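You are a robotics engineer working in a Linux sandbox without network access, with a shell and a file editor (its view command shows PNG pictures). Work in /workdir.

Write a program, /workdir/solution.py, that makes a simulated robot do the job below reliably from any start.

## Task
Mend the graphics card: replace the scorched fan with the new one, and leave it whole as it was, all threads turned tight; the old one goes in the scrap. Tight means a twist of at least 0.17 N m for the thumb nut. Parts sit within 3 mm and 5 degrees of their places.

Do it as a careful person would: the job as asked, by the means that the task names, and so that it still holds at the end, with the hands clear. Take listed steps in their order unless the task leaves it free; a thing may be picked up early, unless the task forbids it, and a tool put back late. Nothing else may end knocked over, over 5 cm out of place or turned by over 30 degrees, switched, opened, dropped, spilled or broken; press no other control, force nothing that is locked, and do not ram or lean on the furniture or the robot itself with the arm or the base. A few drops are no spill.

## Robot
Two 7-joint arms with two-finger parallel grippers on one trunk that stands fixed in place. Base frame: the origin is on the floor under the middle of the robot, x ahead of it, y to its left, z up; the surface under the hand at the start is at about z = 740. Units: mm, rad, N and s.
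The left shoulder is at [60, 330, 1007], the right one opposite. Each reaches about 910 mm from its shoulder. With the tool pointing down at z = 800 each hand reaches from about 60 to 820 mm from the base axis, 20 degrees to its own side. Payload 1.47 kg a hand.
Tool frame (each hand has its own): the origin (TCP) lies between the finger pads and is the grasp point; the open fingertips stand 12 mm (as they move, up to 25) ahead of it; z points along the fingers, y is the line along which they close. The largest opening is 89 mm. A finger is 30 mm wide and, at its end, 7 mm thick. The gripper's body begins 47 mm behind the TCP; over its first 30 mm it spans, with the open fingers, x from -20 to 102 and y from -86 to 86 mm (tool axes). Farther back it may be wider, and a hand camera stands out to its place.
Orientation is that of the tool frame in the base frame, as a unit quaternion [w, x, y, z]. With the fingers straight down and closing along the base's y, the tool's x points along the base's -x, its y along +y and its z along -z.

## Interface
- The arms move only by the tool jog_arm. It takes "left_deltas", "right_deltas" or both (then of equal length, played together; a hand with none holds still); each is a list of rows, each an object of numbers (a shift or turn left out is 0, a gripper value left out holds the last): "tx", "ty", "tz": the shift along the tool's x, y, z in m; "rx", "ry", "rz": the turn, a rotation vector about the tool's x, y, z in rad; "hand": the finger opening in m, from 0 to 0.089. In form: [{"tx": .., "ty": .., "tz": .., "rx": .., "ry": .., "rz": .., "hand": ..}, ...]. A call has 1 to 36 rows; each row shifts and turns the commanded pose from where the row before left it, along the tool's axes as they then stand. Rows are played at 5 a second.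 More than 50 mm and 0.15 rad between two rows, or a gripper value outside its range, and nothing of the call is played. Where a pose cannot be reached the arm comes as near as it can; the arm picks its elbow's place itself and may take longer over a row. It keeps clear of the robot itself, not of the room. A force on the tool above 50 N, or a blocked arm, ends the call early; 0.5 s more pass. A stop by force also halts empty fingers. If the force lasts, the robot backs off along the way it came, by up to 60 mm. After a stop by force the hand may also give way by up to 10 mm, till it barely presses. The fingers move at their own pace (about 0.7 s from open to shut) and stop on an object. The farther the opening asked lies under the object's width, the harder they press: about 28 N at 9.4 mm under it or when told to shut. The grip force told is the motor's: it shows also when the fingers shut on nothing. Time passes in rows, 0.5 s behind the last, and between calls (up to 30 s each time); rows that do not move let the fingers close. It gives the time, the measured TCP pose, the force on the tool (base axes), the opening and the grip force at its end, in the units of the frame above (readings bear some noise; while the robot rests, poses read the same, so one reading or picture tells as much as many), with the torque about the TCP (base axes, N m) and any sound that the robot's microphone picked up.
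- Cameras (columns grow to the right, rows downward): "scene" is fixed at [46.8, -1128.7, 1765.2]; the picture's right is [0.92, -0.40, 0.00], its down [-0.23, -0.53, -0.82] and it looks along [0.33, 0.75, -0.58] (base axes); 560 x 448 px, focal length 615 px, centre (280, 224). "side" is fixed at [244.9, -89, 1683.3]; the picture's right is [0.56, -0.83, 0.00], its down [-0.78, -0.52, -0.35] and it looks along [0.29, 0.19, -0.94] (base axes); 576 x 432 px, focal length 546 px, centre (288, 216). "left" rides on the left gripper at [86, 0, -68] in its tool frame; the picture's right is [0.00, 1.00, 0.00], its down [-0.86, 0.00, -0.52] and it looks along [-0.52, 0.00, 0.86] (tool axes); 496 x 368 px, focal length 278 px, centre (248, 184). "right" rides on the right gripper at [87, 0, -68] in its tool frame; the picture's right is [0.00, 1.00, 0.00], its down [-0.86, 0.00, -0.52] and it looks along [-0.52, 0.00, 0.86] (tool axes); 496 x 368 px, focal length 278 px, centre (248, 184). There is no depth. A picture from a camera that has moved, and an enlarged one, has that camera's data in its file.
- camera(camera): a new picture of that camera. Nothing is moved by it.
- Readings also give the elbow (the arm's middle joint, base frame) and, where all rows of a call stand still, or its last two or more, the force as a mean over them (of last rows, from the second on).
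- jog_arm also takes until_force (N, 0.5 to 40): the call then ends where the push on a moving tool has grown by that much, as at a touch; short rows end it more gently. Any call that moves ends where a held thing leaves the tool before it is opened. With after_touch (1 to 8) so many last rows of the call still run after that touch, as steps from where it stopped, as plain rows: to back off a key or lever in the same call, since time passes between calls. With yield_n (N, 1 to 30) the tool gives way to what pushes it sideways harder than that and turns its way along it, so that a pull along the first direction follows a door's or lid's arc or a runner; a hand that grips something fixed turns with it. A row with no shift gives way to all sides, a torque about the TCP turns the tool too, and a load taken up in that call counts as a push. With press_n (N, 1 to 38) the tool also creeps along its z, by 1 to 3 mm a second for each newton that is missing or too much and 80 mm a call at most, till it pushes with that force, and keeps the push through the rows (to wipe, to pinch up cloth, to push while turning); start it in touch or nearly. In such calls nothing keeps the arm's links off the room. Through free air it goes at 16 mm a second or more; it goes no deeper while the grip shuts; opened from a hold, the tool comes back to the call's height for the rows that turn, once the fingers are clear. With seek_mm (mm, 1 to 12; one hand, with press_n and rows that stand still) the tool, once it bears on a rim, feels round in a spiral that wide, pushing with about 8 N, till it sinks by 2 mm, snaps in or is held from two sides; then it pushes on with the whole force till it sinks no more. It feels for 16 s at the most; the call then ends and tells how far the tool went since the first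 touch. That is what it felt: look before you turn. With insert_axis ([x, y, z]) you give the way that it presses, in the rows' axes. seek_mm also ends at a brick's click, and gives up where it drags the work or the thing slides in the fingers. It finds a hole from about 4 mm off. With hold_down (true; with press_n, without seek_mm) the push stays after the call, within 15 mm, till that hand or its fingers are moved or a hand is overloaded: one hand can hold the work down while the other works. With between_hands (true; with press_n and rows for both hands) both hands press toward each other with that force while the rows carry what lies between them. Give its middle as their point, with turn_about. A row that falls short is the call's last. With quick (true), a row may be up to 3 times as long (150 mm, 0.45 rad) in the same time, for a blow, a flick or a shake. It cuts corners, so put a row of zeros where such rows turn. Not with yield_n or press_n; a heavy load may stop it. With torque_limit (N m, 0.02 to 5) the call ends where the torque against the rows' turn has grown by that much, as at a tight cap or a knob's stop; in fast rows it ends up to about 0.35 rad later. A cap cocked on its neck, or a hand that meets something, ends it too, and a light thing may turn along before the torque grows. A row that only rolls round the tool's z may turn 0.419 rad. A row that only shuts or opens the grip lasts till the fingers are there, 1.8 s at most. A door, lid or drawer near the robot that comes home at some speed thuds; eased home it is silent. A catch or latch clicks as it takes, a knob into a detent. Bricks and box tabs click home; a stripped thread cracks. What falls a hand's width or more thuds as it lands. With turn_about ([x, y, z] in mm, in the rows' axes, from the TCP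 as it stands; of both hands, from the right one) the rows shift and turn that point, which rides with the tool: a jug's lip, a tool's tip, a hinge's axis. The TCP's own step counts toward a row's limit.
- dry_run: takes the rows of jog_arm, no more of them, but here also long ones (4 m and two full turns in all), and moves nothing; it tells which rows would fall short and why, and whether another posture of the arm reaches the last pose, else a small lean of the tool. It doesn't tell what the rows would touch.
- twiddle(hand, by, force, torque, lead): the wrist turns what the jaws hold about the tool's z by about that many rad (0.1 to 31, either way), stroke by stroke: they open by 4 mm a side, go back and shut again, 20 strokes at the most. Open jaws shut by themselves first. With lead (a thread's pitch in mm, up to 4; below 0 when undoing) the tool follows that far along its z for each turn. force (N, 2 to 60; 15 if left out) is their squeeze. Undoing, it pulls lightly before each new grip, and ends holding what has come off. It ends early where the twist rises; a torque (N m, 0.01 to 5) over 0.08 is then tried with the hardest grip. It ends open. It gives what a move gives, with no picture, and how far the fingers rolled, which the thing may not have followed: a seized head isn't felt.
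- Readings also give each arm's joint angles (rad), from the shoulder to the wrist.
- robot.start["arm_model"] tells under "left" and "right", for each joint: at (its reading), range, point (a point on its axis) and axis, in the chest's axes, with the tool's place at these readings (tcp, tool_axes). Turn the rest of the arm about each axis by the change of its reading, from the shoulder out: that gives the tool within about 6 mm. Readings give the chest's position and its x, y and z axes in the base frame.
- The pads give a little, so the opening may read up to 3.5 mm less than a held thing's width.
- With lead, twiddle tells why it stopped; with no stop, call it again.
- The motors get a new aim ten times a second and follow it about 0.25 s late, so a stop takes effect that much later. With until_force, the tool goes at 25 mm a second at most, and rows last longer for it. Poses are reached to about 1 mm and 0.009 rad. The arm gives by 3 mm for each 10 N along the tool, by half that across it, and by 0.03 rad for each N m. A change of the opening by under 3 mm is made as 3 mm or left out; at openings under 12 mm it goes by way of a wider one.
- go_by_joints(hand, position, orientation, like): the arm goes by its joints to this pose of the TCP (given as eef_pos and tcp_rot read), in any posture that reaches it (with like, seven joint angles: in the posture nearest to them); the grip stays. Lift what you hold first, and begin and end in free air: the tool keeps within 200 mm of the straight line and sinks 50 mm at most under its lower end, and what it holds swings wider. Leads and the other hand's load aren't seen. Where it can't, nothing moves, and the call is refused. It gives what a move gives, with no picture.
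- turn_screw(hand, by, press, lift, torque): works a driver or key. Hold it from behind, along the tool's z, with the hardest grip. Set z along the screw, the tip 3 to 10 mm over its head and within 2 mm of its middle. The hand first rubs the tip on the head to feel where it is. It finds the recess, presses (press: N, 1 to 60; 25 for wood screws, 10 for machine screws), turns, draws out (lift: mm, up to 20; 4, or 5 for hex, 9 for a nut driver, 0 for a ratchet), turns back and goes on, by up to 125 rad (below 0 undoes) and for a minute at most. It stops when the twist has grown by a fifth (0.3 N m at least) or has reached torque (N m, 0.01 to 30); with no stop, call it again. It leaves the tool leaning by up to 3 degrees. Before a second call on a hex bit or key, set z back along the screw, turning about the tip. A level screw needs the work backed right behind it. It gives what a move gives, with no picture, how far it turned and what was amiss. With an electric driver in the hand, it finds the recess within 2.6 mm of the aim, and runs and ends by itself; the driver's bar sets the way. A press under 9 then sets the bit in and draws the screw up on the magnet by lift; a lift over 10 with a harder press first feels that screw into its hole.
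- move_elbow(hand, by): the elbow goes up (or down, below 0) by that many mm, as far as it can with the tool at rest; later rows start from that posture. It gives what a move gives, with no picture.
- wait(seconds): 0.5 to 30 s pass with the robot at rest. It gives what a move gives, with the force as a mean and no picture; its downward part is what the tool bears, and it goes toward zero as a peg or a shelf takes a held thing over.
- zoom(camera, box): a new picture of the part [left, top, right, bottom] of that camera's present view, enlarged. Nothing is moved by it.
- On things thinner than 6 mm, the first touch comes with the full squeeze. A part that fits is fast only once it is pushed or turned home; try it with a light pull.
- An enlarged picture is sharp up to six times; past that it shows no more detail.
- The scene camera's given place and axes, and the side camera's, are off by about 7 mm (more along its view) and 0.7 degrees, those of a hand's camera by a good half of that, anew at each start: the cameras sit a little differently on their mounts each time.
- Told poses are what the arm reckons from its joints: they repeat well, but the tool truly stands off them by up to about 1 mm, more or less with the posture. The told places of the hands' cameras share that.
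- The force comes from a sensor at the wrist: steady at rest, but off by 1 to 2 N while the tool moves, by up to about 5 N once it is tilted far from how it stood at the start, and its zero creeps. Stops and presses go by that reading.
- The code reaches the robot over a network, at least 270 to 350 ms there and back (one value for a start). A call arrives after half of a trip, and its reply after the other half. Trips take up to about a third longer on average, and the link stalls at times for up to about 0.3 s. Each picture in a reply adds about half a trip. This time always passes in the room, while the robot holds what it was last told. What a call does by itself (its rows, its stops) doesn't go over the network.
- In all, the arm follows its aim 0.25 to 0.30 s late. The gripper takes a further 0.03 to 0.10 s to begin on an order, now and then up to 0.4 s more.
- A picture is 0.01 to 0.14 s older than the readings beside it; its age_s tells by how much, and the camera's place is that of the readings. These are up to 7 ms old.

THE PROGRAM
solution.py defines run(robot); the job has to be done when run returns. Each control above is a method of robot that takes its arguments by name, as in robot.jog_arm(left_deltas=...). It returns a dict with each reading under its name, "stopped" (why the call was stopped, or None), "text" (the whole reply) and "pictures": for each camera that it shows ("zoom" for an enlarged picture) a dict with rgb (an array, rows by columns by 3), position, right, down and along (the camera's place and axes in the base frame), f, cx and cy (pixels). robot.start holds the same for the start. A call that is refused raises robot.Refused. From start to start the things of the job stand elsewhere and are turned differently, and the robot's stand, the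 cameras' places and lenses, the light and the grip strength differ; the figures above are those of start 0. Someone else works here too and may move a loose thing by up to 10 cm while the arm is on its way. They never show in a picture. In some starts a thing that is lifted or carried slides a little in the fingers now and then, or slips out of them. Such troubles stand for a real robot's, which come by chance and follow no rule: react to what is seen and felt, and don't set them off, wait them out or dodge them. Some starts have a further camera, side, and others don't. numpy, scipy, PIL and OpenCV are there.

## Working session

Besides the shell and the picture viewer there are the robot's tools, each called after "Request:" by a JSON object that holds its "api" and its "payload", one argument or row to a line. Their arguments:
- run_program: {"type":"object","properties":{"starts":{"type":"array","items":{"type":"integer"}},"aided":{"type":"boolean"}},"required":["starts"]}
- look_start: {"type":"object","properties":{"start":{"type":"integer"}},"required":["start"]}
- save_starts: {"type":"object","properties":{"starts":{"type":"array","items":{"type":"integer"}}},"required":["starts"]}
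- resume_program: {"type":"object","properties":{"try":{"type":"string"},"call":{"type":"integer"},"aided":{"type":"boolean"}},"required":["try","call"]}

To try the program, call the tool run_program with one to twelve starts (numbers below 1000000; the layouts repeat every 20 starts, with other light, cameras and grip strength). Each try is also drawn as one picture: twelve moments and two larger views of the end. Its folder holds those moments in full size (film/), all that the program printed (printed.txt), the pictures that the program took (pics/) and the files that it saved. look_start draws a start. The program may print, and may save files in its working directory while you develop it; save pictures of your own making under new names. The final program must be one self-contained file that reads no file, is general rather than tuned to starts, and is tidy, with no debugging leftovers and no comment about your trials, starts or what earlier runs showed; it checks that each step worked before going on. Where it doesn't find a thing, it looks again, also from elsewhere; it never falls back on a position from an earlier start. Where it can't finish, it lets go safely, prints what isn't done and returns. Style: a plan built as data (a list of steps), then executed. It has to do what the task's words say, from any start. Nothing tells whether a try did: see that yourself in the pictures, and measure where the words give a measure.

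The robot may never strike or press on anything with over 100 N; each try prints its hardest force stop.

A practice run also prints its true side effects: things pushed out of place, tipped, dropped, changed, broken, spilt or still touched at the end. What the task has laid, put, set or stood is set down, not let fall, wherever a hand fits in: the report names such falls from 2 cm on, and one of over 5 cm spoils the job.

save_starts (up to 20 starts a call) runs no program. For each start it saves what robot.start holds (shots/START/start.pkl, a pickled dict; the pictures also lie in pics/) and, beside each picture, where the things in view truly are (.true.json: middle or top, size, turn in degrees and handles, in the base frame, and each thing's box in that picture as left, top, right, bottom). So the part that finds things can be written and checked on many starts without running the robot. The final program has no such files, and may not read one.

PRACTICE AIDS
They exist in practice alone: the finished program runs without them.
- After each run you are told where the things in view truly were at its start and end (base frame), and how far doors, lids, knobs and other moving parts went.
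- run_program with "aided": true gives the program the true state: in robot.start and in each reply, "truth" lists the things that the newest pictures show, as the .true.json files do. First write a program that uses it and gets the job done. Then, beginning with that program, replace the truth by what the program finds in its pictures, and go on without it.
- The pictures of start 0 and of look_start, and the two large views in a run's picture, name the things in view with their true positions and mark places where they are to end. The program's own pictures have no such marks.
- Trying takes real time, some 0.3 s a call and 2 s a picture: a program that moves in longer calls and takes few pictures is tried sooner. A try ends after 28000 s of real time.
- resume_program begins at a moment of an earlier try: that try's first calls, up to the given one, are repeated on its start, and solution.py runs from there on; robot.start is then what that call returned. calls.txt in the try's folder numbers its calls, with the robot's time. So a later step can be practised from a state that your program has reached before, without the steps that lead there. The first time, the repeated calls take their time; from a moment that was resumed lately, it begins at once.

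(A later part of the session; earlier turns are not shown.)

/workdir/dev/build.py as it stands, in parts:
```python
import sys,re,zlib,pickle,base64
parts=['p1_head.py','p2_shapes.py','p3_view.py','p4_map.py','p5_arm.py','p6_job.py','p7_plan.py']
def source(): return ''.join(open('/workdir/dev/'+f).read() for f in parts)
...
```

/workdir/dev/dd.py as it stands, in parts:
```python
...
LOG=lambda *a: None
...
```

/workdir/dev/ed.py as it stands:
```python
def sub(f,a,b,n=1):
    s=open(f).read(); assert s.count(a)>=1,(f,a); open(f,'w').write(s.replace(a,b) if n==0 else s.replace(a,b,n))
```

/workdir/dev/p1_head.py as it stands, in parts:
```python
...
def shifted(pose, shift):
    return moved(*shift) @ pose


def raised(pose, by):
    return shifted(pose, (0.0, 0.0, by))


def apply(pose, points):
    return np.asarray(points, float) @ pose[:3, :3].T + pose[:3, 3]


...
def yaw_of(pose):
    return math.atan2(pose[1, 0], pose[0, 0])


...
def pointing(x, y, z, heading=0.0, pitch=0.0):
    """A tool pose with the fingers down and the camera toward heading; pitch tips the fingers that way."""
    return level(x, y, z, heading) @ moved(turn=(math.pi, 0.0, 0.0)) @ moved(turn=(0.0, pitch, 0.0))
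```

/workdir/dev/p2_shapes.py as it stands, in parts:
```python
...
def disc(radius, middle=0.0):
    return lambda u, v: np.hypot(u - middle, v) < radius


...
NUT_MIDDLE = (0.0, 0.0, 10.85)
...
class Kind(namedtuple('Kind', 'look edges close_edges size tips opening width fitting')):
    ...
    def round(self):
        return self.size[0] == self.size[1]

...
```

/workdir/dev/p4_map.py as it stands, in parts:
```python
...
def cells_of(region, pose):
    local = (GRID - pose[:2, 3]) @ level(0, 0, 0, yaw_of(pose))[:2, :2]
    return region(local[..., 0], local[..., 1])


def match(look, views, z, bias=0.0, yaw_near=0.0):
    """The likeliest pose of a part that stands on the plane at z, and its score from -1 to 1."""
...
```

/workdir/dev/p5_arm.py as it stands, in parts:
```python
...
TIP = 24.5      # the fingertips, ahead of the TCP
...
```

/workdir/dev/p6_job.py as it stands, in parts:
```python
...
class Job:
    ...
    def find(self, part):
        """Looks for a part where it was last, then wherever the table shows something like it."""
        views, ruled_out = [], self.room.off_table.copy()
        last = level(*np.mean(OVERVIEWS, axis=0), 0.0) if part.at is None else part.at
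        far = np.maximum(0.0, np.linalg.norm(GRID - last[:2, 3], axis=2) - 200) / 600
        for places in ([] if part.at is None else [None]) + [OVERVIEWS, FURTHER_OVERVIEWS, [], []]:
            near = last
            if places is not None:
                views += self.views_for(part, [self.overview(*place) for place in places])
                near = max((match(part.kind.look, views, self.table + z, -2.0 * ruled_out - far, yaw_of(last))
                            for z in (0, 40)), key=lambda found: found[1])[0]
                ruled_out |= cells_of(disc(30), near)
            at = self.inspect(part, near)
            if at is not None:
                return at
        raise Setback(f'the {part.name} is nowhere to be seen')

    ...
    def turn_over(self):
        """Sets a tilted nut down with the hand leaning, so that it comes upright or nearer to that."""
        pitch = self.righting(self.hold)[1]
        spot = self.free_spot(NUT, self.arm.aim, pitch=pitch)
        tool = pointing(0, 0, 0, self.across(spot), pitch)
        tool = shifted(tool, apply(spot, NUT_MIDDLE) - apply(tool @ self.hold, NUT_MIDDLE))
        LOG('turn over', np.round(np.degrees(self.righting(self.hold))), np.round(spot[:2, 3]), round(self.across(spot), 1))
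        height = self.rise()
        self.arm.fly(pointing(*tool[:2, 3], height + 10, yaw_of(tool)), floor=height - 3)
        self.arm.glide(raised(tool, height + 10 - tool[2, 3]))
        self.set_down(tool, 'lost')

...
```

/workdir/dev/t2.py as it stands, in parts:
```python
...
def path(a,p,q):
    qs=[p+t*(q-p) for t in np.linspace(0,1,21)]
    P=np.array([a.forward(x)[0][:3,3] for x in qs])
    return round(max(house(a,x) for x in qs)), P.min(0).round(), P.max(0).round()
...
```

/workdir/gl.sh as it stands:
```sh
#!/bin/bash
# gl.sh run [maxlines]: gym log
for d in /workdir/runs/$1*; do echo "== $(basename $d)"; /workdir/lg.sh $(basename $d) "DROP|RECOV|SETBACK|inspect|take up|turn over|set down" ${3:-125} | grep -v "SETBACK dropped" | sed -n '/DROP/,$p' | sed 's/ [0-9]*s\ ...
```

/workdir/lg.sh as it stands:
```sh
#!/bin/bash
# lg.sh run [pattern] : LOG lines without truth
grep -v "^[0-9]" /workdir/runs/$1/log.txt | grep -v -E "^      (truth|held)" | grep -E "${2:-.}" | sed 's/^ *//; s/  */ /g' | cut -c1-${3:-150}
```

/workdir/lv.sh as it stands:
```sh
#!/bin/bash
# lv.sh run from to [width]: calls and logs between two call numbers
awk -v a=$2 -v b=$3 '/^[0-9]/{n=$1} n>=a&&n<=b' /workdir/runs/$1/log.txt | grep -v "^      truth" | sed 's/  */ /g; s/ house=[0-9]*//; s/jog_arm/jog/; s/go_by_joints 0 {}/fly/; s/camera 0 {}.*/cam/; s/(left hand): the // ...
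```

```bash
cd /workdir; ./gl.sh 042 34 118 | grep -v "inspect guess" | cut -c1-125
```

```text
== 042_start104
[84] DROP from [ 20 -91 71] to [444, 81, 748] 180 [ 13 -88 8]
[93] inspect [444 80 740] [443.8 79.9 745.2] 180 245 0.98
[93] take up [437 78 769] [-161 15] 0 0
[99] turn over [110 55] [432 60] 0.8
[105] set down [419 46] True 1.76
[114] inspect [428 54 740] [429.2 55.9 752 ] 90 265 0.81
[114] take up [431 57 772] [46 0] 0 0
[120] turn over [35 55] [432 60] 0.8
[126] set down [421 49] True 3.11
[135] inspect [434 62 740] [434.6 62.4 752.3] 47 385 0.99
[135] take up [436 64 772] [47 0] 0 0
[141] turn over [ 2 45] [432 60] 0
[147] set down [420 60] True 2.13
[156] inspect [432 60 740] [432.1 60 750.8] 0 239 1
[164] RECOVERED table [432 60 740] [432, 61, 748] 0 [ 24 -107 8]
[175] DROP from [ 15 -76 74] to [435, 137, 751] 91 [-40 -66 11]
[190] inspect [434 136 740] [432.7 134.8 752 ] 90 231 0.73
[190] take up [425 130 772] [-146 0] 0 0
[196] turn over [35 55] [400 108] 0.8
[202] set down [393 100] True 2.7
[211] inspect [402 108 740] [401.6 109.4 752.3] 47 406 1
[211] take up [403 111 772] [48 0] 0 0
[217] turn over [ 2 45] [400 108] 0.8
[223] set down [391 99] True 1.98
[232] inspect [400 108 740] [400.3 107.7 750.8] 0 206 0.95
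[240] RECOVERED table [400 108 740] [400, 108, 748] 0 [ -32 -111 8]
== 042_start105
[86] DROP from [ -0 -37 71] to [545, 185, 801] 77 [ 1 -36 61]
[95] inspect [548 184 788] [548.9 184 797.7] 90 229 0.74
[95] take up [551 183 817] [-15 0] 0 0
[100] turn over [45 55] [488 236] 0
[105] set down [473 236] True 3.75
[114] inspect [486 234 740] [487.4 235.5 752 ] 47 400 0.99
[114] take up [489 237 772] [54 0] 0 0
[120] turn over [ 2 45] [488 236] 0
[126] set down [475 236] True 2.12
[136] inspect [488 236 740] [488.6 235.8 750.6] 0 271 1
[144] RECOVERED table [489 236 740] [488, 236, 748] 0 [ -30 -104 8]
[155] DROP from [ 15 -77 74] to [501, 224, 748] 180 [-22 -88 8]
[170] inspect [500 224 740] [501.8 223.8 744.8] 180 286 0.97
[170] take up [496 220 768] [-143 15] 0 0
[176] turn over [110 55] [496 292] 0
[182] set down [476 292] True 0.96
[191] inspect [490 292 740] [492 291.6 751.7] 90 268 0.87
[191] take up [494 291 771] [-15 0] 0 0
[197] turn over [38 55] [496 292] 0
[203] set down [481 292] True 3.26
[212] inspect [500 290 740] [500.1 289.6 752 ] 47 393 0.98
[212] take up [502 290 772] [5 0] 0 0
[218] turn over [ 2 45] [504 300] 0
[224] set down [491 300] True 2.16
[233] inspect [504 300 740] [503.9 299.8 750.6] 0 267 1
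[241] RECOVERED table [504 300 740] [503, 300, 748] 0 [ -95 -109 8]
== 042_start106
[84] DROP from [ 15 -77 74] to [337, 194, 748] 180 [ 6 -83 8]
[93] inspect [338 192 740] [337.8 193.1 745.2] 180 206 0.89
[93] take up [331 193 769] [-176 15] 0 0
[99] turn over [110 55] [400 36] 0.8
[101] SETBACK the arm was stopped: stopped (left hand): the held thing left the tool; the commanded pose is now t
[116] inspect [438 56 740] [439.8 56.5 752 ] 90 200 0.81
[116] take up [435 49 772] [60 0] 0 0
[122] turn over [54 55] [432 36] 0.8
[129] set down [417 21] True 12.56
[129] SETBACK the did not come to stand
[130] turn over [54 55] [520 68] 0.8
[139] set down [505 53] True 12.56
[139] SETBACK the did not come to stand
[140] turn over [54 55] [592 20] 0
[148] set down [571 20] True 12.66
[148] SETBACK the did not come to stand
[149] turn over [54 55] [600 108] 0.8
[157] set down [585 93] True 12.56
[157] SETBACK the did not come to stand
== 042_start107
[86] DROP from [ 0 -42 62] to [580, 148, 799] 0 [ 2 -42 59]
[96] inspect [580 148 788] [580.2 148 801.9] 1.6 341 0.85
[96] take up [582 149 821] [42 0] 0 0
[103] SETBACK the does not come off
[113] inspect [580 148 788] [579.2 147.6 802.2] 5.2 311 0.84
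[113] take up [577 147 822] [-153 0] 0 0
[121] set down [530 105] True 0.5
[130] inspect [528 110 740] [528 109.1 751.2] 0 307 1
[138] RECOVERED table [528 109 740] [528, 109, 748] 0 [ 4 -107 8]
[151] DROP from [ 0 -42 63] to [579, 148, 799] 0 [ 0 -42 59]
[161] inspect [580 148 788] [579.7 147.9 801.4] 1 312 0.85
[161] take up [581 149 821] [45 0] 0 0
[168] SETBACK the does not come off
[178] inspect [580 148 788] [579.3 147.4 801.6] 5.7 333 0.88
[178] take up [581 149 821] [40 0] 0 0
[186] set down [489 149] True 0.19
[197] inspect [488 148 740] [489 147.4 751.2] 0 280 0.99
[205] RECOVERED table [489 147 740] [489, 148, 748] 0 [ -51 -117 8]
[216] DROP from [ -24 -100 70] to [484, 145, 751] 90 [ -51 -123 11]
[231] inspect [484 146 740] [481.3 145 752.4] 90 281 0.84
[231] take up [474 146 771] [171 15] 0 0
[237] turn over [25 55] [480 100] 0
[243] set down [465 100] True 2.89
[252] inspect [476 100 740] [476.9 99 751.2] 0 294 1
[260] RECOVERED table [477 99 740] [477, 99, 748] 0 [ -17 -154 8]
== 042_start108
[103] DROP from [ 16 -77 74] to [617, 108, 751] 90 [ 28 -71 11]
[112] inspect [620 110 740] [620.4 108.8 752.3] 90 219 0.78
[112] take up [611 108 772] [2 0] 0 0
[119] turn over [38 55] [576 180] 0
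[126] set down [553 181] True 11.31
[135] inspect [570 182 740] [569.4 181.1 751.2] 0 259 1
[143] RECOVERED table [569 181 740] [569, 181, 748] 0 [ -43 -120 8]
[154] DROP from [ 6 -84 73] to [566, 120, 757] 180 [ 18 -122 17]
[169] inspect [568 118 740] [566.9 119.2 756 ] 176.2 243 0.97
[169] take up [566 126 815] [100 15] 0 0
[173] SETBACK the is not in the fingers
[183] inspect [568 118 740] [566.6 118.6 758.6] 19.6 244 0.98
[183] take up [568 120 778] [47 0] 0 0
[189] turn over [ 5 20] [512 172] 0
[195] set down [507 172] True 1.68
[204] inspect [516 172 740] [516.4 171.4 745.4] 180 287 0.98
[204] take up [514 165 769] [-106 15] 0 0
[210] turn over [110 55] [512 172] 0
[216] set down [493 172] True 2.01
[225] inspect [506 176 740] [508 175.9 752.3] 90 251 0.84
[225] take up [515 176 771] [-2 15] 0 0
[231] turn over [20 55] [512 172] 0
[237] set down [497 172] True 3.02
[246] inspect [508 172 740] [509.3 172.3 751.2] 0 270 1
[254] RECOVERED table [509 172 740] [508, 173, 748] 0 [ -33 -181 8]
[266] DROP from [ -0 -42 74] to [616, 103, 748] 0 [ 33 -71 8]
== 042_start109
[85] DROP from [ 0 -42 74] to [110, 117, 56] 47 [ -34 -371 -684]
[94] inspect [542 122 740] [545.2 121.7 750.8] 0 0 0.46
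[104] SETBACK go_by_joints was refused: it found no way there; nothing moved
[113] inspect [536 120 756] [545.1 116.8 751.9] 90 0 0.46
[123] SETBACK go_by_joints was refused: it found no way there; nothing moved
[132] inspect [534 120 756] [545.4 116.5 751.9] 90 0 0.47
[144] inspect [544 110 740] [546.9 104 813.9] 88.6 2 0.47
[158] inspect [526 118 788] [534.2 106.5 768.6] 47.2 10 0.47
[164] inspect [526 118 788] [530.7 124.9 778.9] 126.7 14 0.46
[170] inspect [526 120 772] [528.8 117.7 798.9] 63.5 1 0.48
[170] SETBACK the is nowhere to be seen
[179] inspect [536 120 756] [545.2 119.5 751.9] 90 0 0.46
[191] inspect [528 120 772] [523.4 119.9 798.2] 47 0 0.49
[205] inspect [526 120 788] [533.6 108.1 795.4] 144.1 11 0.48
[211] inspect [544 110 740] [547.8 103.6 812 ] 90.4 2 0.47
[217] inspect [526 118 788] [530.8 124 781.6] 130.7 16 0.46
[217] SETBACK the is nowhere to be seen
[226] inspect [524 118 788] [522.4 120.6 796.8] 0 0 0.46
[238] inspect [526 120 788] [524.4 120.6 798.2] 47 0 0.48
```

```bash
cd /workdir; ./lv.sh 042_start109 94 105 150; echo; ./lg.sh 042_start105 "DROP|SETBACK" | tail -9; echo; ./lv.sh 042_start106 93 103 170; echo; ./lg.sh 042_start107 "DROP|SETBACK|RECOV|take up|inspect near" | tail -14;  ./lg.sh 042_start108 "DROP|SETBACK|RECOV|take up|inspect near" | tail -16
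```

```text
94 267.9 cam
 [94 268s] inspect guess near nut [542. 122. 740.] 0.46 102
 [94 268s] nut 0 [545.2 121.7 739.9] [104. 0.]
 [94 268s] nut 0 [544.3 121.4 739.9] [156. 47.]
 [94 268s] nut 0 [543.7 120. 739.9] [-212. 90.]
 [94 268s] nut 0 [548. 121.8 739.9] [-166. 180.]
 [94 268s] nut 0 [534. 118.1 763.1] [-1. 43.]
 [94 268s] inspect near nut [542. 122. 740.] [545.2 121.7 750.8] 0.0 0 0.46
95 273.8 fly p=[519.8, 260.0, 1060.4] h=-0.1 w=0.0 f=[0.4, -0.2, 0.1] 
96 273.8 cam
97 276.2 fly p=[620.3, 139.6, 1060.4] h=0.0 w=0.0 f=[0.3, 0.0, 0.5] 
98 276.2 cam
99 278.5 fly p=[490.2, -9.3, 1059.7] h=0.1 w=0.0 f=[0.3, 0.1, -0.1] 
100 278.5 cam
101 281.5 fly p=[364.1, -174.8, 899.3] h=0.4 w=0.0 f=[0.2, 0.0, 0.2] 
102 281.5 cam
103 283.6 fly p=[423.0, -230.2, 889.2] h=-0.3 w=0.0 f=[0.3, 0.1, -0.1] 
104 283.6 cam
 [104 284s] SETBACK go_by_joints was refused: it found no way there; nothing moved
105 285.6 jog 1 {} p=[423.1, -230.2, 889.7] h=-0.2 w=0.0 f=[0.6, 0.2, 0.5] 

[252 572s] DROP near nut from [ -9. -84. 73.] to [501.0, 242.0, 748.0] 0 [-39. -93. 8.]
[252 572s] SETBACK dropped
[287 622s] DROP near nut from [ 0. -42. 74.] to [52.0, 409.0, 11.0] 90 [ -61. -572. -729.]
[287 622s] SETBACK dropped
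[334 705s] SETBACK the near nut is nowhere to be seen
[381 789s] SETBACK the near nut is nowhere to be seen
[412 846s] SETBACK go_by_joints was refused: it found no way there; nothing moved
[443 900s] SETBACK go_by_joints was refused: it found no way there; nothing moved
[474 953s] SETBACK go_by_joints was refused: it found no way there; nothing moved

93 263.6 cam
 [93 264s] inspect guess near nut [338. 192. 740.] 0.89 9
 [93 264s] nut 184 [338.1 192.7 740. ] [78. 0.]
 [93 264s] nut 160 [338.5 193.4 740. ] [116. 47.]
 [93 264s] nut 138 [338.4 191.8 740. ] [-74. 90.]
 [93 264s] nut 206 [337.8 193.1 740. ] [ 34. 180.]
 [93 264s] nut 206 [337.7 193.1 740. ] [137. 179.]
 [93 264s] inspect near nut [338. 192. 740.] [337.8 193.1 745.2] 180.0 206 0.89
 [93 264s] take up [331. 193. 769.] [-176. 15.] 0 0.0
94 268.5 jog 2 {} p=[291.2, 129.3, 913.1] h=-0.1 w=38.1 f=[0.8, -0.1, 0.2] 
95 273.2 fly p=[319.2, 192.0, 836.7] h=-175.7 w=38.1 f=[0.8, 0.1, 0.3] 
96 274.8 jog 3 {} p=[319.2, 191.7, 811.8] h=-175.6 w=38.1 f=[0.6, 0.3, 0.1] 
97 278.8 jog 15 {'uf': 3} p=[330.9, 191.8, 768.8] h=-175.6 w=38.1 f=[0.7, 0.0, 0.3] 
98 280.3 jog 2 {} p=[330.7, 192.0, 768.7] h=-175.6 w=22.3 f=[0.5, 0.0, 0.4] 
 [98 280s] hold near nut [-3.7 0.54 14.12] 22.3
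99 283.7 jog 12 {'uf': 6} p=[330.9, 192.4, 798.8] h=-175.6 w=22.3 f=[0.7, 0.1, 0.1] 
 held near nut off [ 1.1 -0.4 -0.2] tilt 180 yaw 156
 [99 284s] turn over [110. 55.] [400. 36.] 0.8
100 285.6 jog 4 {} p=[330.2, 192.7, 831.6] h=-175.6 w=22.3 f=[0.8, -0.1, 0.1] 
 held near nut off [ 0.4 -0.8 -0.2] tilt 180 yaw 156
101 291.2 fly p=[385.6, 23.7, 841.2] h=43.8 w=0.0 f=[0.6, 0.4, 0.1] stopped held thing left the tool; the commanded pose is now the measured 
 held near nut off [61.1 12.1 68.3] tilt 90 yaw 61
 [101 291s] SETBACK the arm was stopped: stopped held thing left the tool; the commanded pose is now the measured one
102 292.3 jog 1 {} p=[385.3, 23.4, 841.3] h=43.8 w=0.0 f=[0.4, 0.3, 0.0] 
 held near nut off [61.6 11.9 68.4] tilt 90 yaw 61
103 293.6 jog 2 {} p=[385.3, 23.4, 841.2] h=43.8 w=5.9 f=[0.5, 0.2, 0.0] 

[260 565s] RECOVERED table [477. 99. 740.] [477.0, 99.0, 748.0] 0 [ -17. -154. 8.]
[273 588s] DROP near nut from [ -1. -41. 64.] to [591.0, 146.0, 796.0] 30 [ 8. -34. 56.]
[273 588s] SETBACK dropped
[283 601s] inspect near nut [598. 144. 772.] [596.3 142.8 798.7] 47.0 365 0.86
[283 601s] take up [601. 138. 817.] [-42. 15.] 0 4.9
[288 616s] SETBACK the near nut is not in the fingers
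[298 629s] inspect near nut [588. 142. 788.] [590.7 140.6 797.2] 0.0 332 0.79
[298 629s] take up [591. 139. 817.] [-90. 0.] 0 4.8
[315 669s] inspect near nut [538. 90. 740.] [538.2 90.2 751.2] 0.0 310 1.0
[323 679s] RECOVERED table [538. 90. 740.] [538.0, 91.0, 748.0] 0 [ 25. -111. 8.]
[334 698s] DROP near nut from [ 15. -77. 74.] to [555.0, 111.0, 748.0] 0 [ 18. -86. 8.]
[334 698s] SETBACK dropped
[343 710s] inspect near nut [556. 112. 740.] [555.3 110.9 751.2] 0.0 263 1.0
[351 722s] RECOVERED table [555. 111. 740.] [555.0, 111.0, 748.0] 0 [ 18. -86. 8.]
[302 608s] DROP near nut from [ -0. -42. 62.] to [645.0, 135.0, 799.0] 0 [ 0. -43. 59.]
[302 608s] SETBACK dropped
[312 620s] inspect near nut [646. 136. 788.] [645.9 135. 802.2] 5.0 338 0.91
[312 620s] take up [648. 135. 822.] [-5. 0.] 0 0.0
[319 637s] SETBACK the near nut does not come off
[329 648s] inspect near nut [644. 136. 788.] [645.8 135.3 802. ] 5.3 332 0.88
[329 648s] take up [648. 136. 821.] [7. 0.] 0 0.0
[336 665s] SETBACK the near nut does not come off
[346 676s] inspect near nut [644. 136. 788.] [644.8 135.8 801.3] 2.9 337 0.93
[346 676s] take up [647. 136. 821.] [7. 0.] 0 0.0
[364 713s] inspect near nut [576. 180. 740.] [576.8 179.6 751.2] 0.0 266 1.0
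[372 722s] RECOVERED table [577. 180. 740.] [576.0, 180.0, 748.0] 0 [ -43. -111. 8.]
[383 741s] DROP near nut from [ 15. -77. 74.] to [604.0, 126.0, 748.0] 0 [ 11. -82. 8.]
[383 741s] SETBACK dropped
[392 752s] inspect near nut [606. 126. 740.] [605. 125.2 751.2] 0.0 239 1.0
[400 761s] RECOVERED table [605. 125. 740.] [604.0, 126.0, 748.0] 0 [ 11. -82. 8.]
```

```bash
cd /workdir/dev; python3 - <<'EOF'
from ed import sub
sub('p6_job.py', """        tool = shifted(tool, apply(spot, NUT_MIDDLE) - apply(tool @ self.hold, NUT_MIDDLE))
""", """        tool = shifted(tool, apply(spot, NUT_MIDDLE) - apply(tool @ self.hold, NUT_MIDDLE))
        tool = raised(tool, max(0.0, self.table - apply(tool, (-15, 0, TIP))[2]))
""")
sub('p6_job.py', """                near = max((match(part.kind.look, views, self.table + z, -2.0 * ruled_out - far, yaw_of(last))
                            for z in (0, 40)), key=lambda found: found[1])[0]
                ruled_out |= cells_of(disc(30), near)
""", """                near, score = max((match(part.kind.look, views, self.table + z, -2.0 * ruled_out - far, yaw_of(last))
                                   for z in (0, 40)), key=lambda found: found[1])
                LOG('find', part.name, np.round(near[:3, 3]), round(score, 2))
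                if score < 0.5:
                    continue
                ruled_out |= cells_of(disc(30), near)
""")
EOF
python3 - <<'EOF'
import sys; sys.path.insert(0,'/workdir/dev')
import os; os.chdir('/workdir/dev')
from dd import *
t=pointing(0,0,0,0,0.96)
print(apply(t,(-15,0,TIP)),apply(t,(15,0,TIP)))
EOF
grep -h "inspect guess" /workdir/runs/042_start10[4-8]/log.txt | awk '{print $(NF-1), $NF}' | sort -n | head -40 | tr '\n' ';'; python3 build.py gym2 5 'new fan' 5
```

```text
[ 11.47  -0.   -26.34] [28.67 -0.   -1.76]
0.45 84;0.45 84;0.45 84;0.45 84;0.45 84;0.47 98;0.48 0;0.48 0;0.48 0;0.48 0;0.48 0;0.48 61;0.48 77;0.48 79;0.48 91;0.49 61;0.73 2;0.73 55;0.74 6;0.76 42;0.78 13;0.79 3;0.79 3;0.8 35;0.81 0;0.81 3;0.84 0;0.84 1;0.84 6;0.85 1;0.85 2;0.86 19;0.87 37;0.87 4;0.88 0;0.88 1;0.88 2;0.88 66;0.89 9;0.91 1;built 1656 lines
```

Request:
{"api": "run_program", "payload": {
  "starts": [110,111,112,113,114],
  "aided": true
}}

```text
start 110: the program ran to its end; ended at 907 s after 401 calls; force stops 0; side effects: none; picture: runs/043_start110/film.png
truly, at the start (base frame, mm): graphics card middle [708.0, 214.0, 769.0], turned -95.0 degrees; fan shroud middle [710.0, 213.0, 784.0], turned -95.0 degrees; fan middle [517.0, 219.0, 750.0], turned 129.0 degrees; fan middle [706.0, 166.0, 778.0], turned -95.0 degrees; thumb nut middle [668.0, 217.0, 794.0], turned -95.0 degrees; thumb nut middle [752.0, 209.0, 794.0], turned -95.0 degrees; scorched fan middle [714.0, 260.0, 778.0], turned -95.0 degrees; scrap top [541.0, -55.0, 744.0], turned 101.0 degrees; scrap tray middle [541.0, -55.0, 750.0], turned -79.0 degrees; key switch middle [570.0, -165.0, 748.0], turned -90.0 degrees; keypad circuit board middle [480.0, -265.0,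 763.0], turned -90.0 degrees; key switch middle [570.0, -215.0, 748.0], turned -90.0 degrees; key switch middle [620.0, -165.0, 748.0], turned -90.0 degrees; key switch middle [620.0, -215.0, 748.0], turned -90.0 degrees; key switch middle [670.0, -165.0, 748.0], turned -90.0 degrees; key switch middle [670.0, -215.0, 748.0], turned -90.0 degrees
truly, at the end (base frame, mm): graphics card middle [708.0, 215.0, 769.0], turned -95.0 degrees; fan shroud middle [592.0, 372.0, 758.0], turned -113.0 degrees; fan middle [535.0, 132.0, 750.0], turned -27.0 degrees; fan middle [706.0, 167.0, 778.0], turned -95.0 degrees; thumb nut middle [600.0, 197.0, 748.0], turned 14.0 degrees; thumb nut middle [753.0, 372.0, 748.0], turned 31.0 degrees; scorched fan middle [542.0, -54.0, 754.0], turned -127.0 degrees; scrap top [541.0, -55.0, 744.0], turned 101.0 degrees; keypad circuit board middle [480.0, -265.0, 763.0], turned -90.0 degrees; scrap tray middle [541.0, -55.0, 750.0], turned -79.0 degrees; switch plate middle [480.0, -435.0, 756.0], turned -90.0 degrees; plate rest middle [480.0, -435.0, 747.0], turned -90.0 degrees; key switch middle [570.0, -165.0, 748.0], turned -90.0 degrees; key switch middle [620.0, -165.0, 748.0], turned -90.0 degrees; key switch middle [570.0, -215.0, 748.0], turned -90.0 degrees; macro pad case middle [622.0, -350.0, 750.0], turned -90.0 degrees
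While trying to drop: dropped.
While trying to drop: dropped.
While trying to drop: dropped.
While trying to drop: dropped.
While trying to drop: dropped.
Done: the new fan is in, both nuts are tight and the scorched fan is in the scrap.

start 111: the program ran to its end; ended at 778 s after 334 calls; force stops 0; side effects: none; picture: runs/043_start111/film.png
truly, at the start (base frame, mm): graphics card middle [486.0, 151.0, 769.0], turned -88.0 degrees; fan shroud middle [488.0, 150.0, 784.0], turned -88.0 degrees; fan middle [497.0, 357.0, 750.0], turned -125.0 degrees; fan middle [489.0, 103.0, 778.0], turned -88.0 degrees; thumb nut middle [446.0, 148.0, 794.0], turned -88.0 degrees; thumb nut middle [530.0, 151.0, 794.0], turned -88.0 degrees; scorched fan middle [486.0, 197.0, 778.0], turned -88.0 degrees; scrap top [440.0, -59.0, 744.0], turned 101.0 degrees; scrap tray middle [440.0, -59.0, 750.0], turned -79.0 degrees; key switch middle [470.0, -165.0, 748.0], turned -90.0 degrees; key switch middle [520.0, -165.0, 748.0], turned -90.0 degrees; key switch middle [570.0, -165.0, 748.0], turned -90.0 degrees; key switch middle [470.0, -215.0, 748.0], turned -90.0 degrees; key switch middle [520.0, -215.0, 748.0], turned -90.0 degrees; key switch middle [570.0, -215.0, 748.0], turned -90.0 degrees; gold knob middle [625.0, -190.0, 748.0], turned -90.0 degrees
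truly, at the end (base frame, mm): graphics card middle [482.0, 153.0, 769.0], turned -87.0 degrees; fan shroud middle [632.0, 156.0, 758.0], turned -90.0 degrees; fan middle [436.0, 302.0, 750.0], turned -169.0 degrees; fan middle [486.0, 106.0, 778.0], turned -87.0 degrees; thumb nut middle [375.0, 149.0, 748.0], turned -3.0 degrees; thumb nut middle [543.0, -2.0, 748.0], turned -4.0 degrees; scorched fan middle [440.0, -58.0, 754.0], turned -116.0 degrees; scrap top [440.0, -59.0, 744.0], turned 101.0 degrees; keypad circuit board middle [380.0, -265.0, 763.0], turned -90.0 degrees; switch plate middle [380.0, -435.0, 756.0], turned -90.0 degrees; plate rest middle [380.0, -435.0, 747.0], turned -90.0 degrees; scrap tray middle [440.0, -59.0, 750.0], turned -79.0 degrees; macro pad case middle [523.0, -350.0, 750.0], turned -90.0 degrees; key switch middle [470.0, -215.0, 748.0], turned -90.0 degrees; key switch middle [470.0, -165.0, 748.0], turned -90.0 degrees; key switch middle [520.0, -165.0, 748.0], turned -90.0 degrees
While trying to drop: dropped.
While trying to drop: dropped.
While trying to drop: dropped.
While trying to drop: dropped.
While trying to drop: dropped.
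Done: the new fan is in, both nuts are tight and the scorched fan is in the scrap.

start 112: the program ran to its end; ended at 869 s after 383 calls; force stops 0; side effects: none; picture: runs/043_start112/film.png
truly, at the start (base frame, mm): graphics card middle [569.0, 144.0, 769.0], turned -91.0 degrees; fan shroud middle [571.0, 143.0, 784.0], turned -91.0 degrees; fan middle [407.0, 196.0, 750.0], turned 61.0 degrees; fan middle [570.0, 96.0, 778.0], turned -91.0 degrees; thumb nut middle [529.0, 144.0, 794.0], turned -91.0 degrees; thumb nut middle [613.0, 143.0, 794.0], turned -91.0 degrees; scorched fan middle [572.0, 190.0, 778.0], turned -91.0 degrees; scrap top [395.0, 9.0, 744.0], turned 172.0 degrees; scrap tray middle [395.0, 9.0, 750.0], turned -8.0 degrees; key switch middle [420.0, -215.0, 748.0], turned -90.0 degrees; key switch middle [470.0, -215.0, 748.0], turned -90.0 degrees; key switch middle [520.0, -215.0, 748.0], turned -90.0 degrees; key switch middle [420.0, -265.0, 748.0], turned -90.0 degrees; key switch middle [470.0, -265.0, 748.0], turned -90.0 degrees; leaflet middle [766.0, 190.0, 873.0], turned -87.0 degrees; key switch middle [520.0, -265.0, 748.0], turned -90.0 degrees
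truly, at the end (base frame, mm): graphics card middle [566.0, 145.0, 769.0], turned -90.0 degrees; fan shroud middle [569.0, -93.0, 758.0], turned -90.0 degrees; fan middle [441.0, 219.0, 750.0], turned -9.0 degrees; fan middle [568.0, 98.0, 778.0], turned -91.0 degrees; thumb nut middle [455.0, 126.0, 748.0], turned 0.0 degrees; thumb nut middle [568.0, 300.0, 748.0], turned 24.0 degrees; scorched fan middle [396.0, 9.0, 754.0], turned -119.0 degrees; scrap top [395.0, 9.0, 744.0], turned 172.0 degrees; keypad circuit board middle [330.0, -315.0, 763.0], turned -90.0 degrees; key switch middle [420.0, -265.0, 748.0], turned -90.0 degrees; macro pad case middle [472.0, -400.0, 750.0], turned -90.0 degrees; key switch middle [470.0, -265.0, 748.0], turned -90.0 degrees; key switch middle [420.0, -215.0, 748.0], turned -90.0 degrees; scrap tray middle [395.0, 9.0, 750.0], turned -8.0 degrees; switch plate middle [330.0, -485.0, 756.0], turned -90.0 degrees; key switch middle [470.0, -215.0, 748.0], turned -90.0 degrees
While trying to drop: dropped.
While trying to drop: dropped.
While trying to drop: dropped.
While trying to drop: dropped.
While trying to drop: dropped.
Done: the new fan is in, both nuts are tight and the scorched fan is in the scrap.

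start 113: the program ran to its end; ended at 913 s after 410 calls; force stops 0; side effects: none; picture: runs/043_start113/film.png
truly, at the start (base frame, mm): graphics card middle [545.0, 125.0, 769.0], turned -109.0 degrees; fan shroud middle [547.0, 123.0, 784.0], turned -109.0 degrees; fan middle [705.0, 91.0, 750.0], turned 173.0 degrees; fan middle [531.0, 79.0, 778.0], turned -109.0 degrees; thumb nut middle [507.0, 137.0, 794.0], turned -109.0 degrees; thumb nut middle [586.0, 109.0, 794.0], turned -109.0 degrees; scorched fan middle [562.0, 168.0, 778.0], turned -109.0 degrees; scrap top [521.0, -88.0, 744.0], turned 87.0 degrees; scrap tray middle [521.0, -88.0, 750.0], turned -93.0 degrees; keypad circuit board middle [480.0, -315.0, 763.0], turned -90.0 degrees; key switch middle [570.0, -215.0, 748.0], turned -90.0 degrees; key switch middle [570.0, -265.0, 748.0], turned -90.0 degrees; key switch middle [620.0, -215.0, 748.0], turned -90.0 degrees; key switch middle [620.0, -265.0, 748.0], turned -90.0 degrees
truly, at the end (base frame, mm): graphics card middle [543.0, 128.0, 769.0], turned -108.0 degrees; fan shroud middle [713.0, 260.0, 758.0], turned -90.0 degrees; fan middle [551.0, 316.0, 750.0], turned 105.0 degrees; fan middle [530.0, 82.0, 778.0], turned -109.0 degrees; thumb nut middle [444.0, 172.0, 748.0], turned 5.0 degrees; thumb nut middle [632.0, 36.0, 748.0], turned 1.0 degrees; scorched fan middle [523.0, -88.0, 754.0], turned -133.0 degrees; scrap top [521.0, -88.0, 744.0], turned 87.0 degrees; keypad circuit board middle [480.0, -315.0, 763.0], turned -90.0 degrees; scrap tray middle [521.0, -88.0, 750.0], turned -93.0 degrees; switch plate middle [480.0, -485.0, 756.0], turned -90.0 degrees; plate rest middle [480.0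, -485.0, 747.0], turned -90.0 degrees; key switch middle [570.0, -265.0, 748.0], turned -90.0 degrees; key switch middle [570.0, -215.0, 748.0], turned -90.0 degrees; key switch middle [620.0, -265.0, 748.0], turned -90.0 degrees; macro pad case middle [623.0, -400.0, 750.0], turned -90.0 degrees
While trying to drop: the new fan is not in the fingers.
While trying to drop: dropped.
While trying to drop: dropped.
While trying to drop: dropped.
While trying to drop: dropped.
While trying to drop: the new fan is not in the fingers.
While trying to drop: dropped.
Done: the new fan is in, both nuts are tight and the scorched fan is in the scrap.

start 114: the program ran to its end; ended at 907 s after 384 calls; force stops 0; side effects: none; picture: runs/043_start114/film.png
truly, at the start (base frame, mm): graphics card middle [642.0, 97.0, 769.0], turned -87.0 degrees; fan shroud middle [644.0, 96.0, 784.0], turned -87.0 degrees; fan middle [651.0, 325.0, 750.0], turned 64.0 degrees; fan middle [646.0, 49.0, 778.0], turned -87.0 degrees; thumb nut middle [602.0, 94.0, 794.0], turned -87.0 degrees; thumb nut middle [686.0, 99.0, 794.0], turned -87.0 degrees; scorched fan middle [641.0, 143.0, 778.0], turned -87.0 degrees; scrap top [562.0, -124.0, 744.0], turned 90.0 degrees; scrap tray middle [562.0, -124.0, 750.0], turned -90.0 degrees; key switch middle [570.0, -215.0, 748.0], turned -90.0 degrees; key switch middle [620.0, -215.0, 748.0], turned -90.0 degrees; key switch middle [570.0, -265.0, 748.0], turned -90.0 degrees; keypad circuit board middle [480.0, -315.0, 763.0], turned -90.0 degrees; key switch middle [620.0, -265.0, 748.0], turned -90.0 degrees; key switch middle [670.0, -215.0, 748.0], turned -90.0 degrees; key switch middle [670.0, -265.0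, 748.0], turned -90.0 degrees
truly, at the end (base frame, mm): graphics card middle [639.0, 97.0, 769.0], turned -87.0 degrees; fan shroud middle [495.0, 99.0, 758.0], turned -89.0 degrees; fan middle [512.0, 268.0, 750.0], turned -84.0 degrees; fan middle [644.0, 50.0, 778.0], turned -87.0 degrees; thumb nut middle [599.0, 254.0, 748.0], turned 26.0 degrees; thumb nut middle [712.0, 259.0, 748.0], turned 23.0 degrees; scorched fan middle [562.0, -124.0, 754.0], turned -112.0 degrees; scrap top [562.0, -124.0, 744.0], turned 90.0 degrees; keypad circuit board middle [480.0, -315.0, 763.0], turned -90.0 degrees; scrap tray middle [562.0, -124.0, 750.0], turned -90.0 degrees; switch plate middle [480.0, -485.0, 756.0], turned -90.0 degrees; plate rest middle [480.0, -485.0, 747.0], turned -90.0 degrees; key switch middle [570.0, -265.0, 748.0], turned -90.0 degrees; key switch middle [570.0, -215.0, 748.0], turned -90.0 degrees; key switch middle [620.0, -265.0, 748.0], turned -90.0 degrees; macro pad case middle [623.0, -400.0, 750.0], turned -90.0 degrees
While trying to drop: dropped.
While trying to drop: dropped.
While trying to drop: dropped.
While trying to drop: dropped.
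While trying to drop: dropped.
Done: the new fan is in, both nuts are tight and the scorched fan is in the scrap.
```

```bash
cd /workdir; for s in 110 111 112 113 114; do echo == $s; ./lg.sh 043_start$s "DROP|RECOV|SETBACK the|take up|inspect new|find|seat" 170 | sed 's/ [0-9]*s\]/]/; s/new fan //; s/\. / /g; s/\.\]/]/g; s/\.0\b//g' | grep -v "^\[[0-9]*\] inspect.*flat \(0.9\|1\)" | cut -c1-140; done
```

```text
== 110
[10] STEP find where the hand camera sits
[28] STEP find the new fan
[34] find [518 220 740] 0.95
[150] DROP from [-43 -48 70] to [627, 252, 772] 5 [-30 -85 32]
[159] inspect [626 252 756] [623.3 252.8 760.2] 11.1 0.67 flat 0.15 117 askew [627.8 253 761.6] 5.1 0.85 619
[159] take up [625 253 798] [17 5] 0 0
[185] RECOVERED table [552 126 740] [552, 125, 750] 0 [ 110 -144 10]
[196] DROP from [ 15 -84 69] to [580, 159, 759] 13 [ 73 -119 19]
[211] inspect [578 158 756] [580.8 162.8 747.9] 16.2 0.83 flat 0.34 348 askew [581.6 161.5 747.6] 13.3 0.8 665
[211] take up [577 154 783] [-50 13] 0 0
[238] RECOVERED table [505 221 740] [505, 220, 750] 0 [ 20 -200 10]
[249] DROP from [-24 -91 70] to [551, 232, 759] 14 [ 4 -155 19]
[264] inspect [552 230 740] [551 235.8 747.5] 15.2 0.84 flat 0.28 325 askew [551.9 234.9 748.8] 14.7 0.94 707
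[264] take up [548 225 786] [-101 4] 0 0
[291] RECOVERED table [545 125 740] [545, 124, 750] 0 [ 112 -151 10]
[303] DROP from [-46 0 70] to [645, 266, 767] 26 [-40 -65 27]
[318] inspect [642 266 756] [651.1 266.5 755.7] 28.8 0.84 flat 0.12 172 askew [649.6 266.6 756.6] 26.4 0.87 670
[318] take up [634 267 793] [175 4] 0 0
[348] RECOVERED table [505 228 740] [504, 228, 750] 0 [ 12 -202 10]
[359] DROP from [-26 -92 69] to [556, 239, 760] 15 [ -4 -151 20]
[374] inspect [556 238 740] [557.8 243.8 748.9] 20 0.84 flat 0.3 329 askew [557.1 242.5 749.6] 16.2 0.94 717
[374] take up [553 233 784] [86 16] 0 0
[401] RECOVERED table [536 133 740] [535, 132, 750] 0 [ 105 -161 10]
== 111
[10] STEP find where the hand camera sits
[28] STEP find the new fan
[34] find [498 358 740] 0.92
[152] DROP from [-47 0 45] to [481, 199, 778] 0 [-46 -0 38]
[162] inspect [480 200 772] [480.4 201.5 767.1] 4.1 0.88 flat 0.16 149 askew [481.1 200.3 767.8] 0.9 0.8 620
[164] seat [ 0.18 -0.21 -0.55] 0.19
[172] RECOVERED card [481 200 768] [481, 199, 778] 0 [-41 -1 38]
[197] DROP from [-59 -47 70] to [457, 241, 788] 2 [-89 -21 48]
[206] inspect [458 242 772] [454.1 242.4 776.6] 11.1 0.86 flat 0.11 130 askew [457.7 242.5 776.8] 2.4 0.92 740
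[206] take up [458 241 813] [17 2] 0 0
[232] RECOVERED table [456 340 740] [456, 340, 750] 0 [-183 -21 10]
[243] DROP from [-58 -47 70] to [442, 308, 750] 0 [-152 -36 10]
[266] RECOVERED table [442 308 740] [442, 308, 750] 0 [-154 -36 10]
[277] DROP from [-58 -47 70] to [440, 300, 750] 0 [-146 -38 10]
[300] RECOVERED table [440 301 740] [440, 300, 750] 0 [-146 -38 10]
[311] DROP from [-58 -47 70] to [436, 302, 750] 0 [-148 -42 10]
[334] RECOVERED table [436 303 740] [436, 302, 750] 0 [-148 -44 10]
== 112
[10] STEP find where the hand camera sits
[28] STEP find the new fan
[34] find [406 196 739] 0.91
[150] DROP from [-55 -47 70] to [461, 199, 750] 0 [ -53 -106 11]
[173] RECOVERED table [460 200 739] [461, 199, 750] 0 [ -48 -107 11]
[185] DROP from [-47 -0 70] to [489, 198, 764] 22 [-48 -79 25]
[200] inspect [486 198 755] [494.3 198.7 753.3] 24.4 0.86 flat 0.19 231 askew [492.8 198.9 753.2] 22.6 0.93 716
[200] take up [479 198 791] [172 4] 0 0
[230] RECOVERED table [464 308 739] [464, 308, 750] 0 [-157 -107 11]
[241] DROP from [-53 -48 70] to [483, 215, 763] 20 [-64 -85 24]
[250] inspect [480 214 755] [488 214.2 752.2] 24.3 0.71 flat 0.21 205 askew [486.2 215.4 752.1] 20.7 0.89 639
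[250] take up [473 215 786] [35 21] 0 0
[278] RECOVERED table [433 212 739] [433, 212, 750] 0 [ -58 -135 11]
[290] DROP from [-47 0 70] to [493, 204, 765] 23 [-52 -75 26]
[305] inspect [490 204 755] [498.3 204.5 754.2] 27.8 0.89 flat 0.18 200 askew [496.3 204.9 754.4] 23.4 0.89 711
[305] take up [480 205 789] [174 12] 0 0
[334] RECOVERED table [472 316 739] [472, 316, 750] 0 [-165 -99 11]
[347] DROP from [-46 1 47] to [570, 207, 785] 13 [-59 2 46]
[357] inspect [568 210 771] [566.7 207.4 772.7] 11.2 0.88 flat 0.13 149 askew [567.9 206.3 773.8] 13.9 0.7 616
[357] take up [569 216 811] [35 11] 0 0
[383] RECOVERED table [440 220 739] [441, 219, 750] 0 [ -76 -122 11]
== 113
[10] STEP find where the hand camera sits
[28] STEP find the new fan
[34] find [704 92 740] 0.95
[145] SETBACK the is not in the fingers
[161] inspect [706 8 740] [705.3 8.6 738.7] 4.4 0.86 flat 0.82 680 askew [706.2 8.6 739.9] 0.7 0.82 679
[180] DROP from [-47 0 45] to [559, 171, 778] 0 [-44 2 38]
[192] inspect [558 172 772] [559 173.2 766 ] 5 0.86 flat 0.17 152 askew [559 171.6 768.1] 0.6 0.66 579
[194] seat [-0.07 -0.26 -0.71] 0.06
[202] RECOVERED card [559 172 768] [559, 171, 778] 0 [-44 2 38]
[227] DROP from [-42 -47 70] to [488, 209, 764] 21 [-61 -78 24]
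[236] inspect [484 208 756] [491.1 207 751.1] 20.3 0.8 flat 0.25 212 askew [491.6 208 753.7] 22.2 0.9 641
[236] take up [479 212 792] [171 3] 0 0
[263] RECOVERED table [455 268 740] [455, 268, 750] 0 [-104 -127 10]
[274] DROP from [-42 -48 70] to [492, 202, 765] 24 [-53 -72 25]
[283] inspect [490 202 756] [495.5 200 754.1] 22.1 0.77 flat 0.19 193 askew [496.1 201.3 755.3] 24.6 0.88 644
[283] take up [482 205 793] [155 4] 0 0
[301] inspect [560 308 740] [559.2 307.8 738.2] 2.5 0.86 flat 0.85 665 askew [559.4 307.3 739.2] 0.4 0.92 705
[309] RECOVERED table [559 307 740] [559, 307, 750] 0 [-175 -40 10]
[320] DROP from [-42 -48 70] to [526, 217, 783] 11 [-79 -44 43]
[329] inspect [524 216 772] [522.8 218.6 772.1] 12.1 0.85 flat 0.1 102 askew [526 218.8 772.6] 10.4 0.8 688
[329] take up [524 211 810] [-102 1] 0 0
[338] SETBACK the is not in the fingers
[348] inspect [456 268 740] [454.8 268.1 739.4] 6.6 0.86 flat 0.84 684 askew [456.6 267.6 739.2] 0.1 0.92 711
[356] RECOVERED table [457 268 740] [457, 267, 750] 0 [-103 -127 10]
[368] DROP from [-47 -0 70] to [490, 197, 765] 23 [-47 -74 25]
[383] inspect [486 198 756] [494.2 195.8 753.5] 23.7 0.86 flat 0.14 209 askew [493.5 195.9 755.3] 23.9 0.85 673
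[383] take up [480 200 793] [171 3] 0 0
[410] RECOVERED table [551 316 740] [551, 316, 750] 0 [-181 -51 10]
== 114
[10] STEP find where the hand camera sits
[28] STEP find the new fan
[34] find [652 326 740] 0.92
[40] inspect [650 326 740] [649.8 324.9 737.8] 3.8 0.86 flat 0.83 679 askew [650.8 325.4 739.2] 0.5 0.87 698
[150] DROP from [-59 -47 70] to [608, 197, 788] 19 [-102 -28 48]
[165] inspect [610 194 772] [607.2 199 777.6] 16 0.87 flat 0.15 159 askew [608.4 200 777.6] 19.1 0.85 665
[165] take up [610 187 814] [-52 12] 0 0
[183] inspect [512 268 740] [512.4 267.5 738.4] 2.2 0.87 flat 0.84 703 askew [512.6 268.3 739.1] 0.4 0.88 718
[191] RECOVERED table [513 268 740] [512, 268, 750] 0 [-173 -119 10]
[204] DROP from [-47 1 47] to [643, 160, 786] 8 [-60 7 46]
[214] inspect [644 162 772] [641.1 159.1 774.6] 14 0.88 flat 0.17 143 askew [642.3 159.2 774.4] 13.2 0.63 542
[214] take up [644 167 810] [-49 13] 0 0
[232] inspect [648 324 740] [647.9 325.7 738.4] 4.5 0.86 flat 0.87 695 askew [649.2 324.8 739.1] 0.6 0.89 707
[240] RECOVERED table [649 325 740] [649, 324, 750] 0 [-221 20 10]
[251] DROP from [-58 -46 70] to [582, 164, 782] 25 [-64 -54 42]
[260] inspect [580 162 772] [588.4 167.6 772.1] 31.7 0.84 flat 0.11 182 askew [585.5 166.6 772.3] 26 0.84 674
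[260] take up [571 157 807] [-140 15] 0 0
[278] inspect [512 268 740] [512.6 269.6 738.8] 2.7 0.88 flat 0.8 687 askew [512.7 268.9 739.2] 0.4 0.84 695
[286] RECOVERED table [513 269 740] [512, 268, 750] 0 [-173 -119 10]
[297] DROP from [-58 -46 70] to [575, 167, 781] 17 [-69 -60 41]
[306] inspect [574 166 772] [579.5 170.7 770.7] 21.7 0.79 flat 0.12 178 askew [577.8 169.2 770.3] 18.5 0.91 684
[306] take up [569 160 807] [-135 7] 0 0
[324] inspect [592 340 740] [591.9 341.6 738.8] 5.3 0.86 flat 0.67 649 askew [592.8 340.7 739.4] 0.3 0.7 655
[332] RECOVERED table [593 341 740] [592, 340, 750] 0 [-242 -37 10]
[343] DROP from [-58 -46 70] to [591, 237, 775] 20 [-139 -42 35]
[358] inspect [592 240 756] [591.7 235 762.4] 15 0.83 flat 0.13 166 askew [591 234.2 764.9] 19.6 0.82 620
[358] take up [590 246 803] [85 5] 0 0
[376] inspect [512 268 740] [513.3 268.8 738.8] 4.6 0.87 flat 0.73 642 askew [512.5 268.1 739.4] 0.7 0.75 636
[384] RECOVERED table [512 268 740] [512, 268, 750] 0 [-173 -119 10]
```

```bash
cd /workdir/dev; sed -i 's/if score < 0.5:\n                    continue/X/' p6_job.py; python3 build.py gym2 7 'shroud' 5
```

```text
built 1656 lines
```

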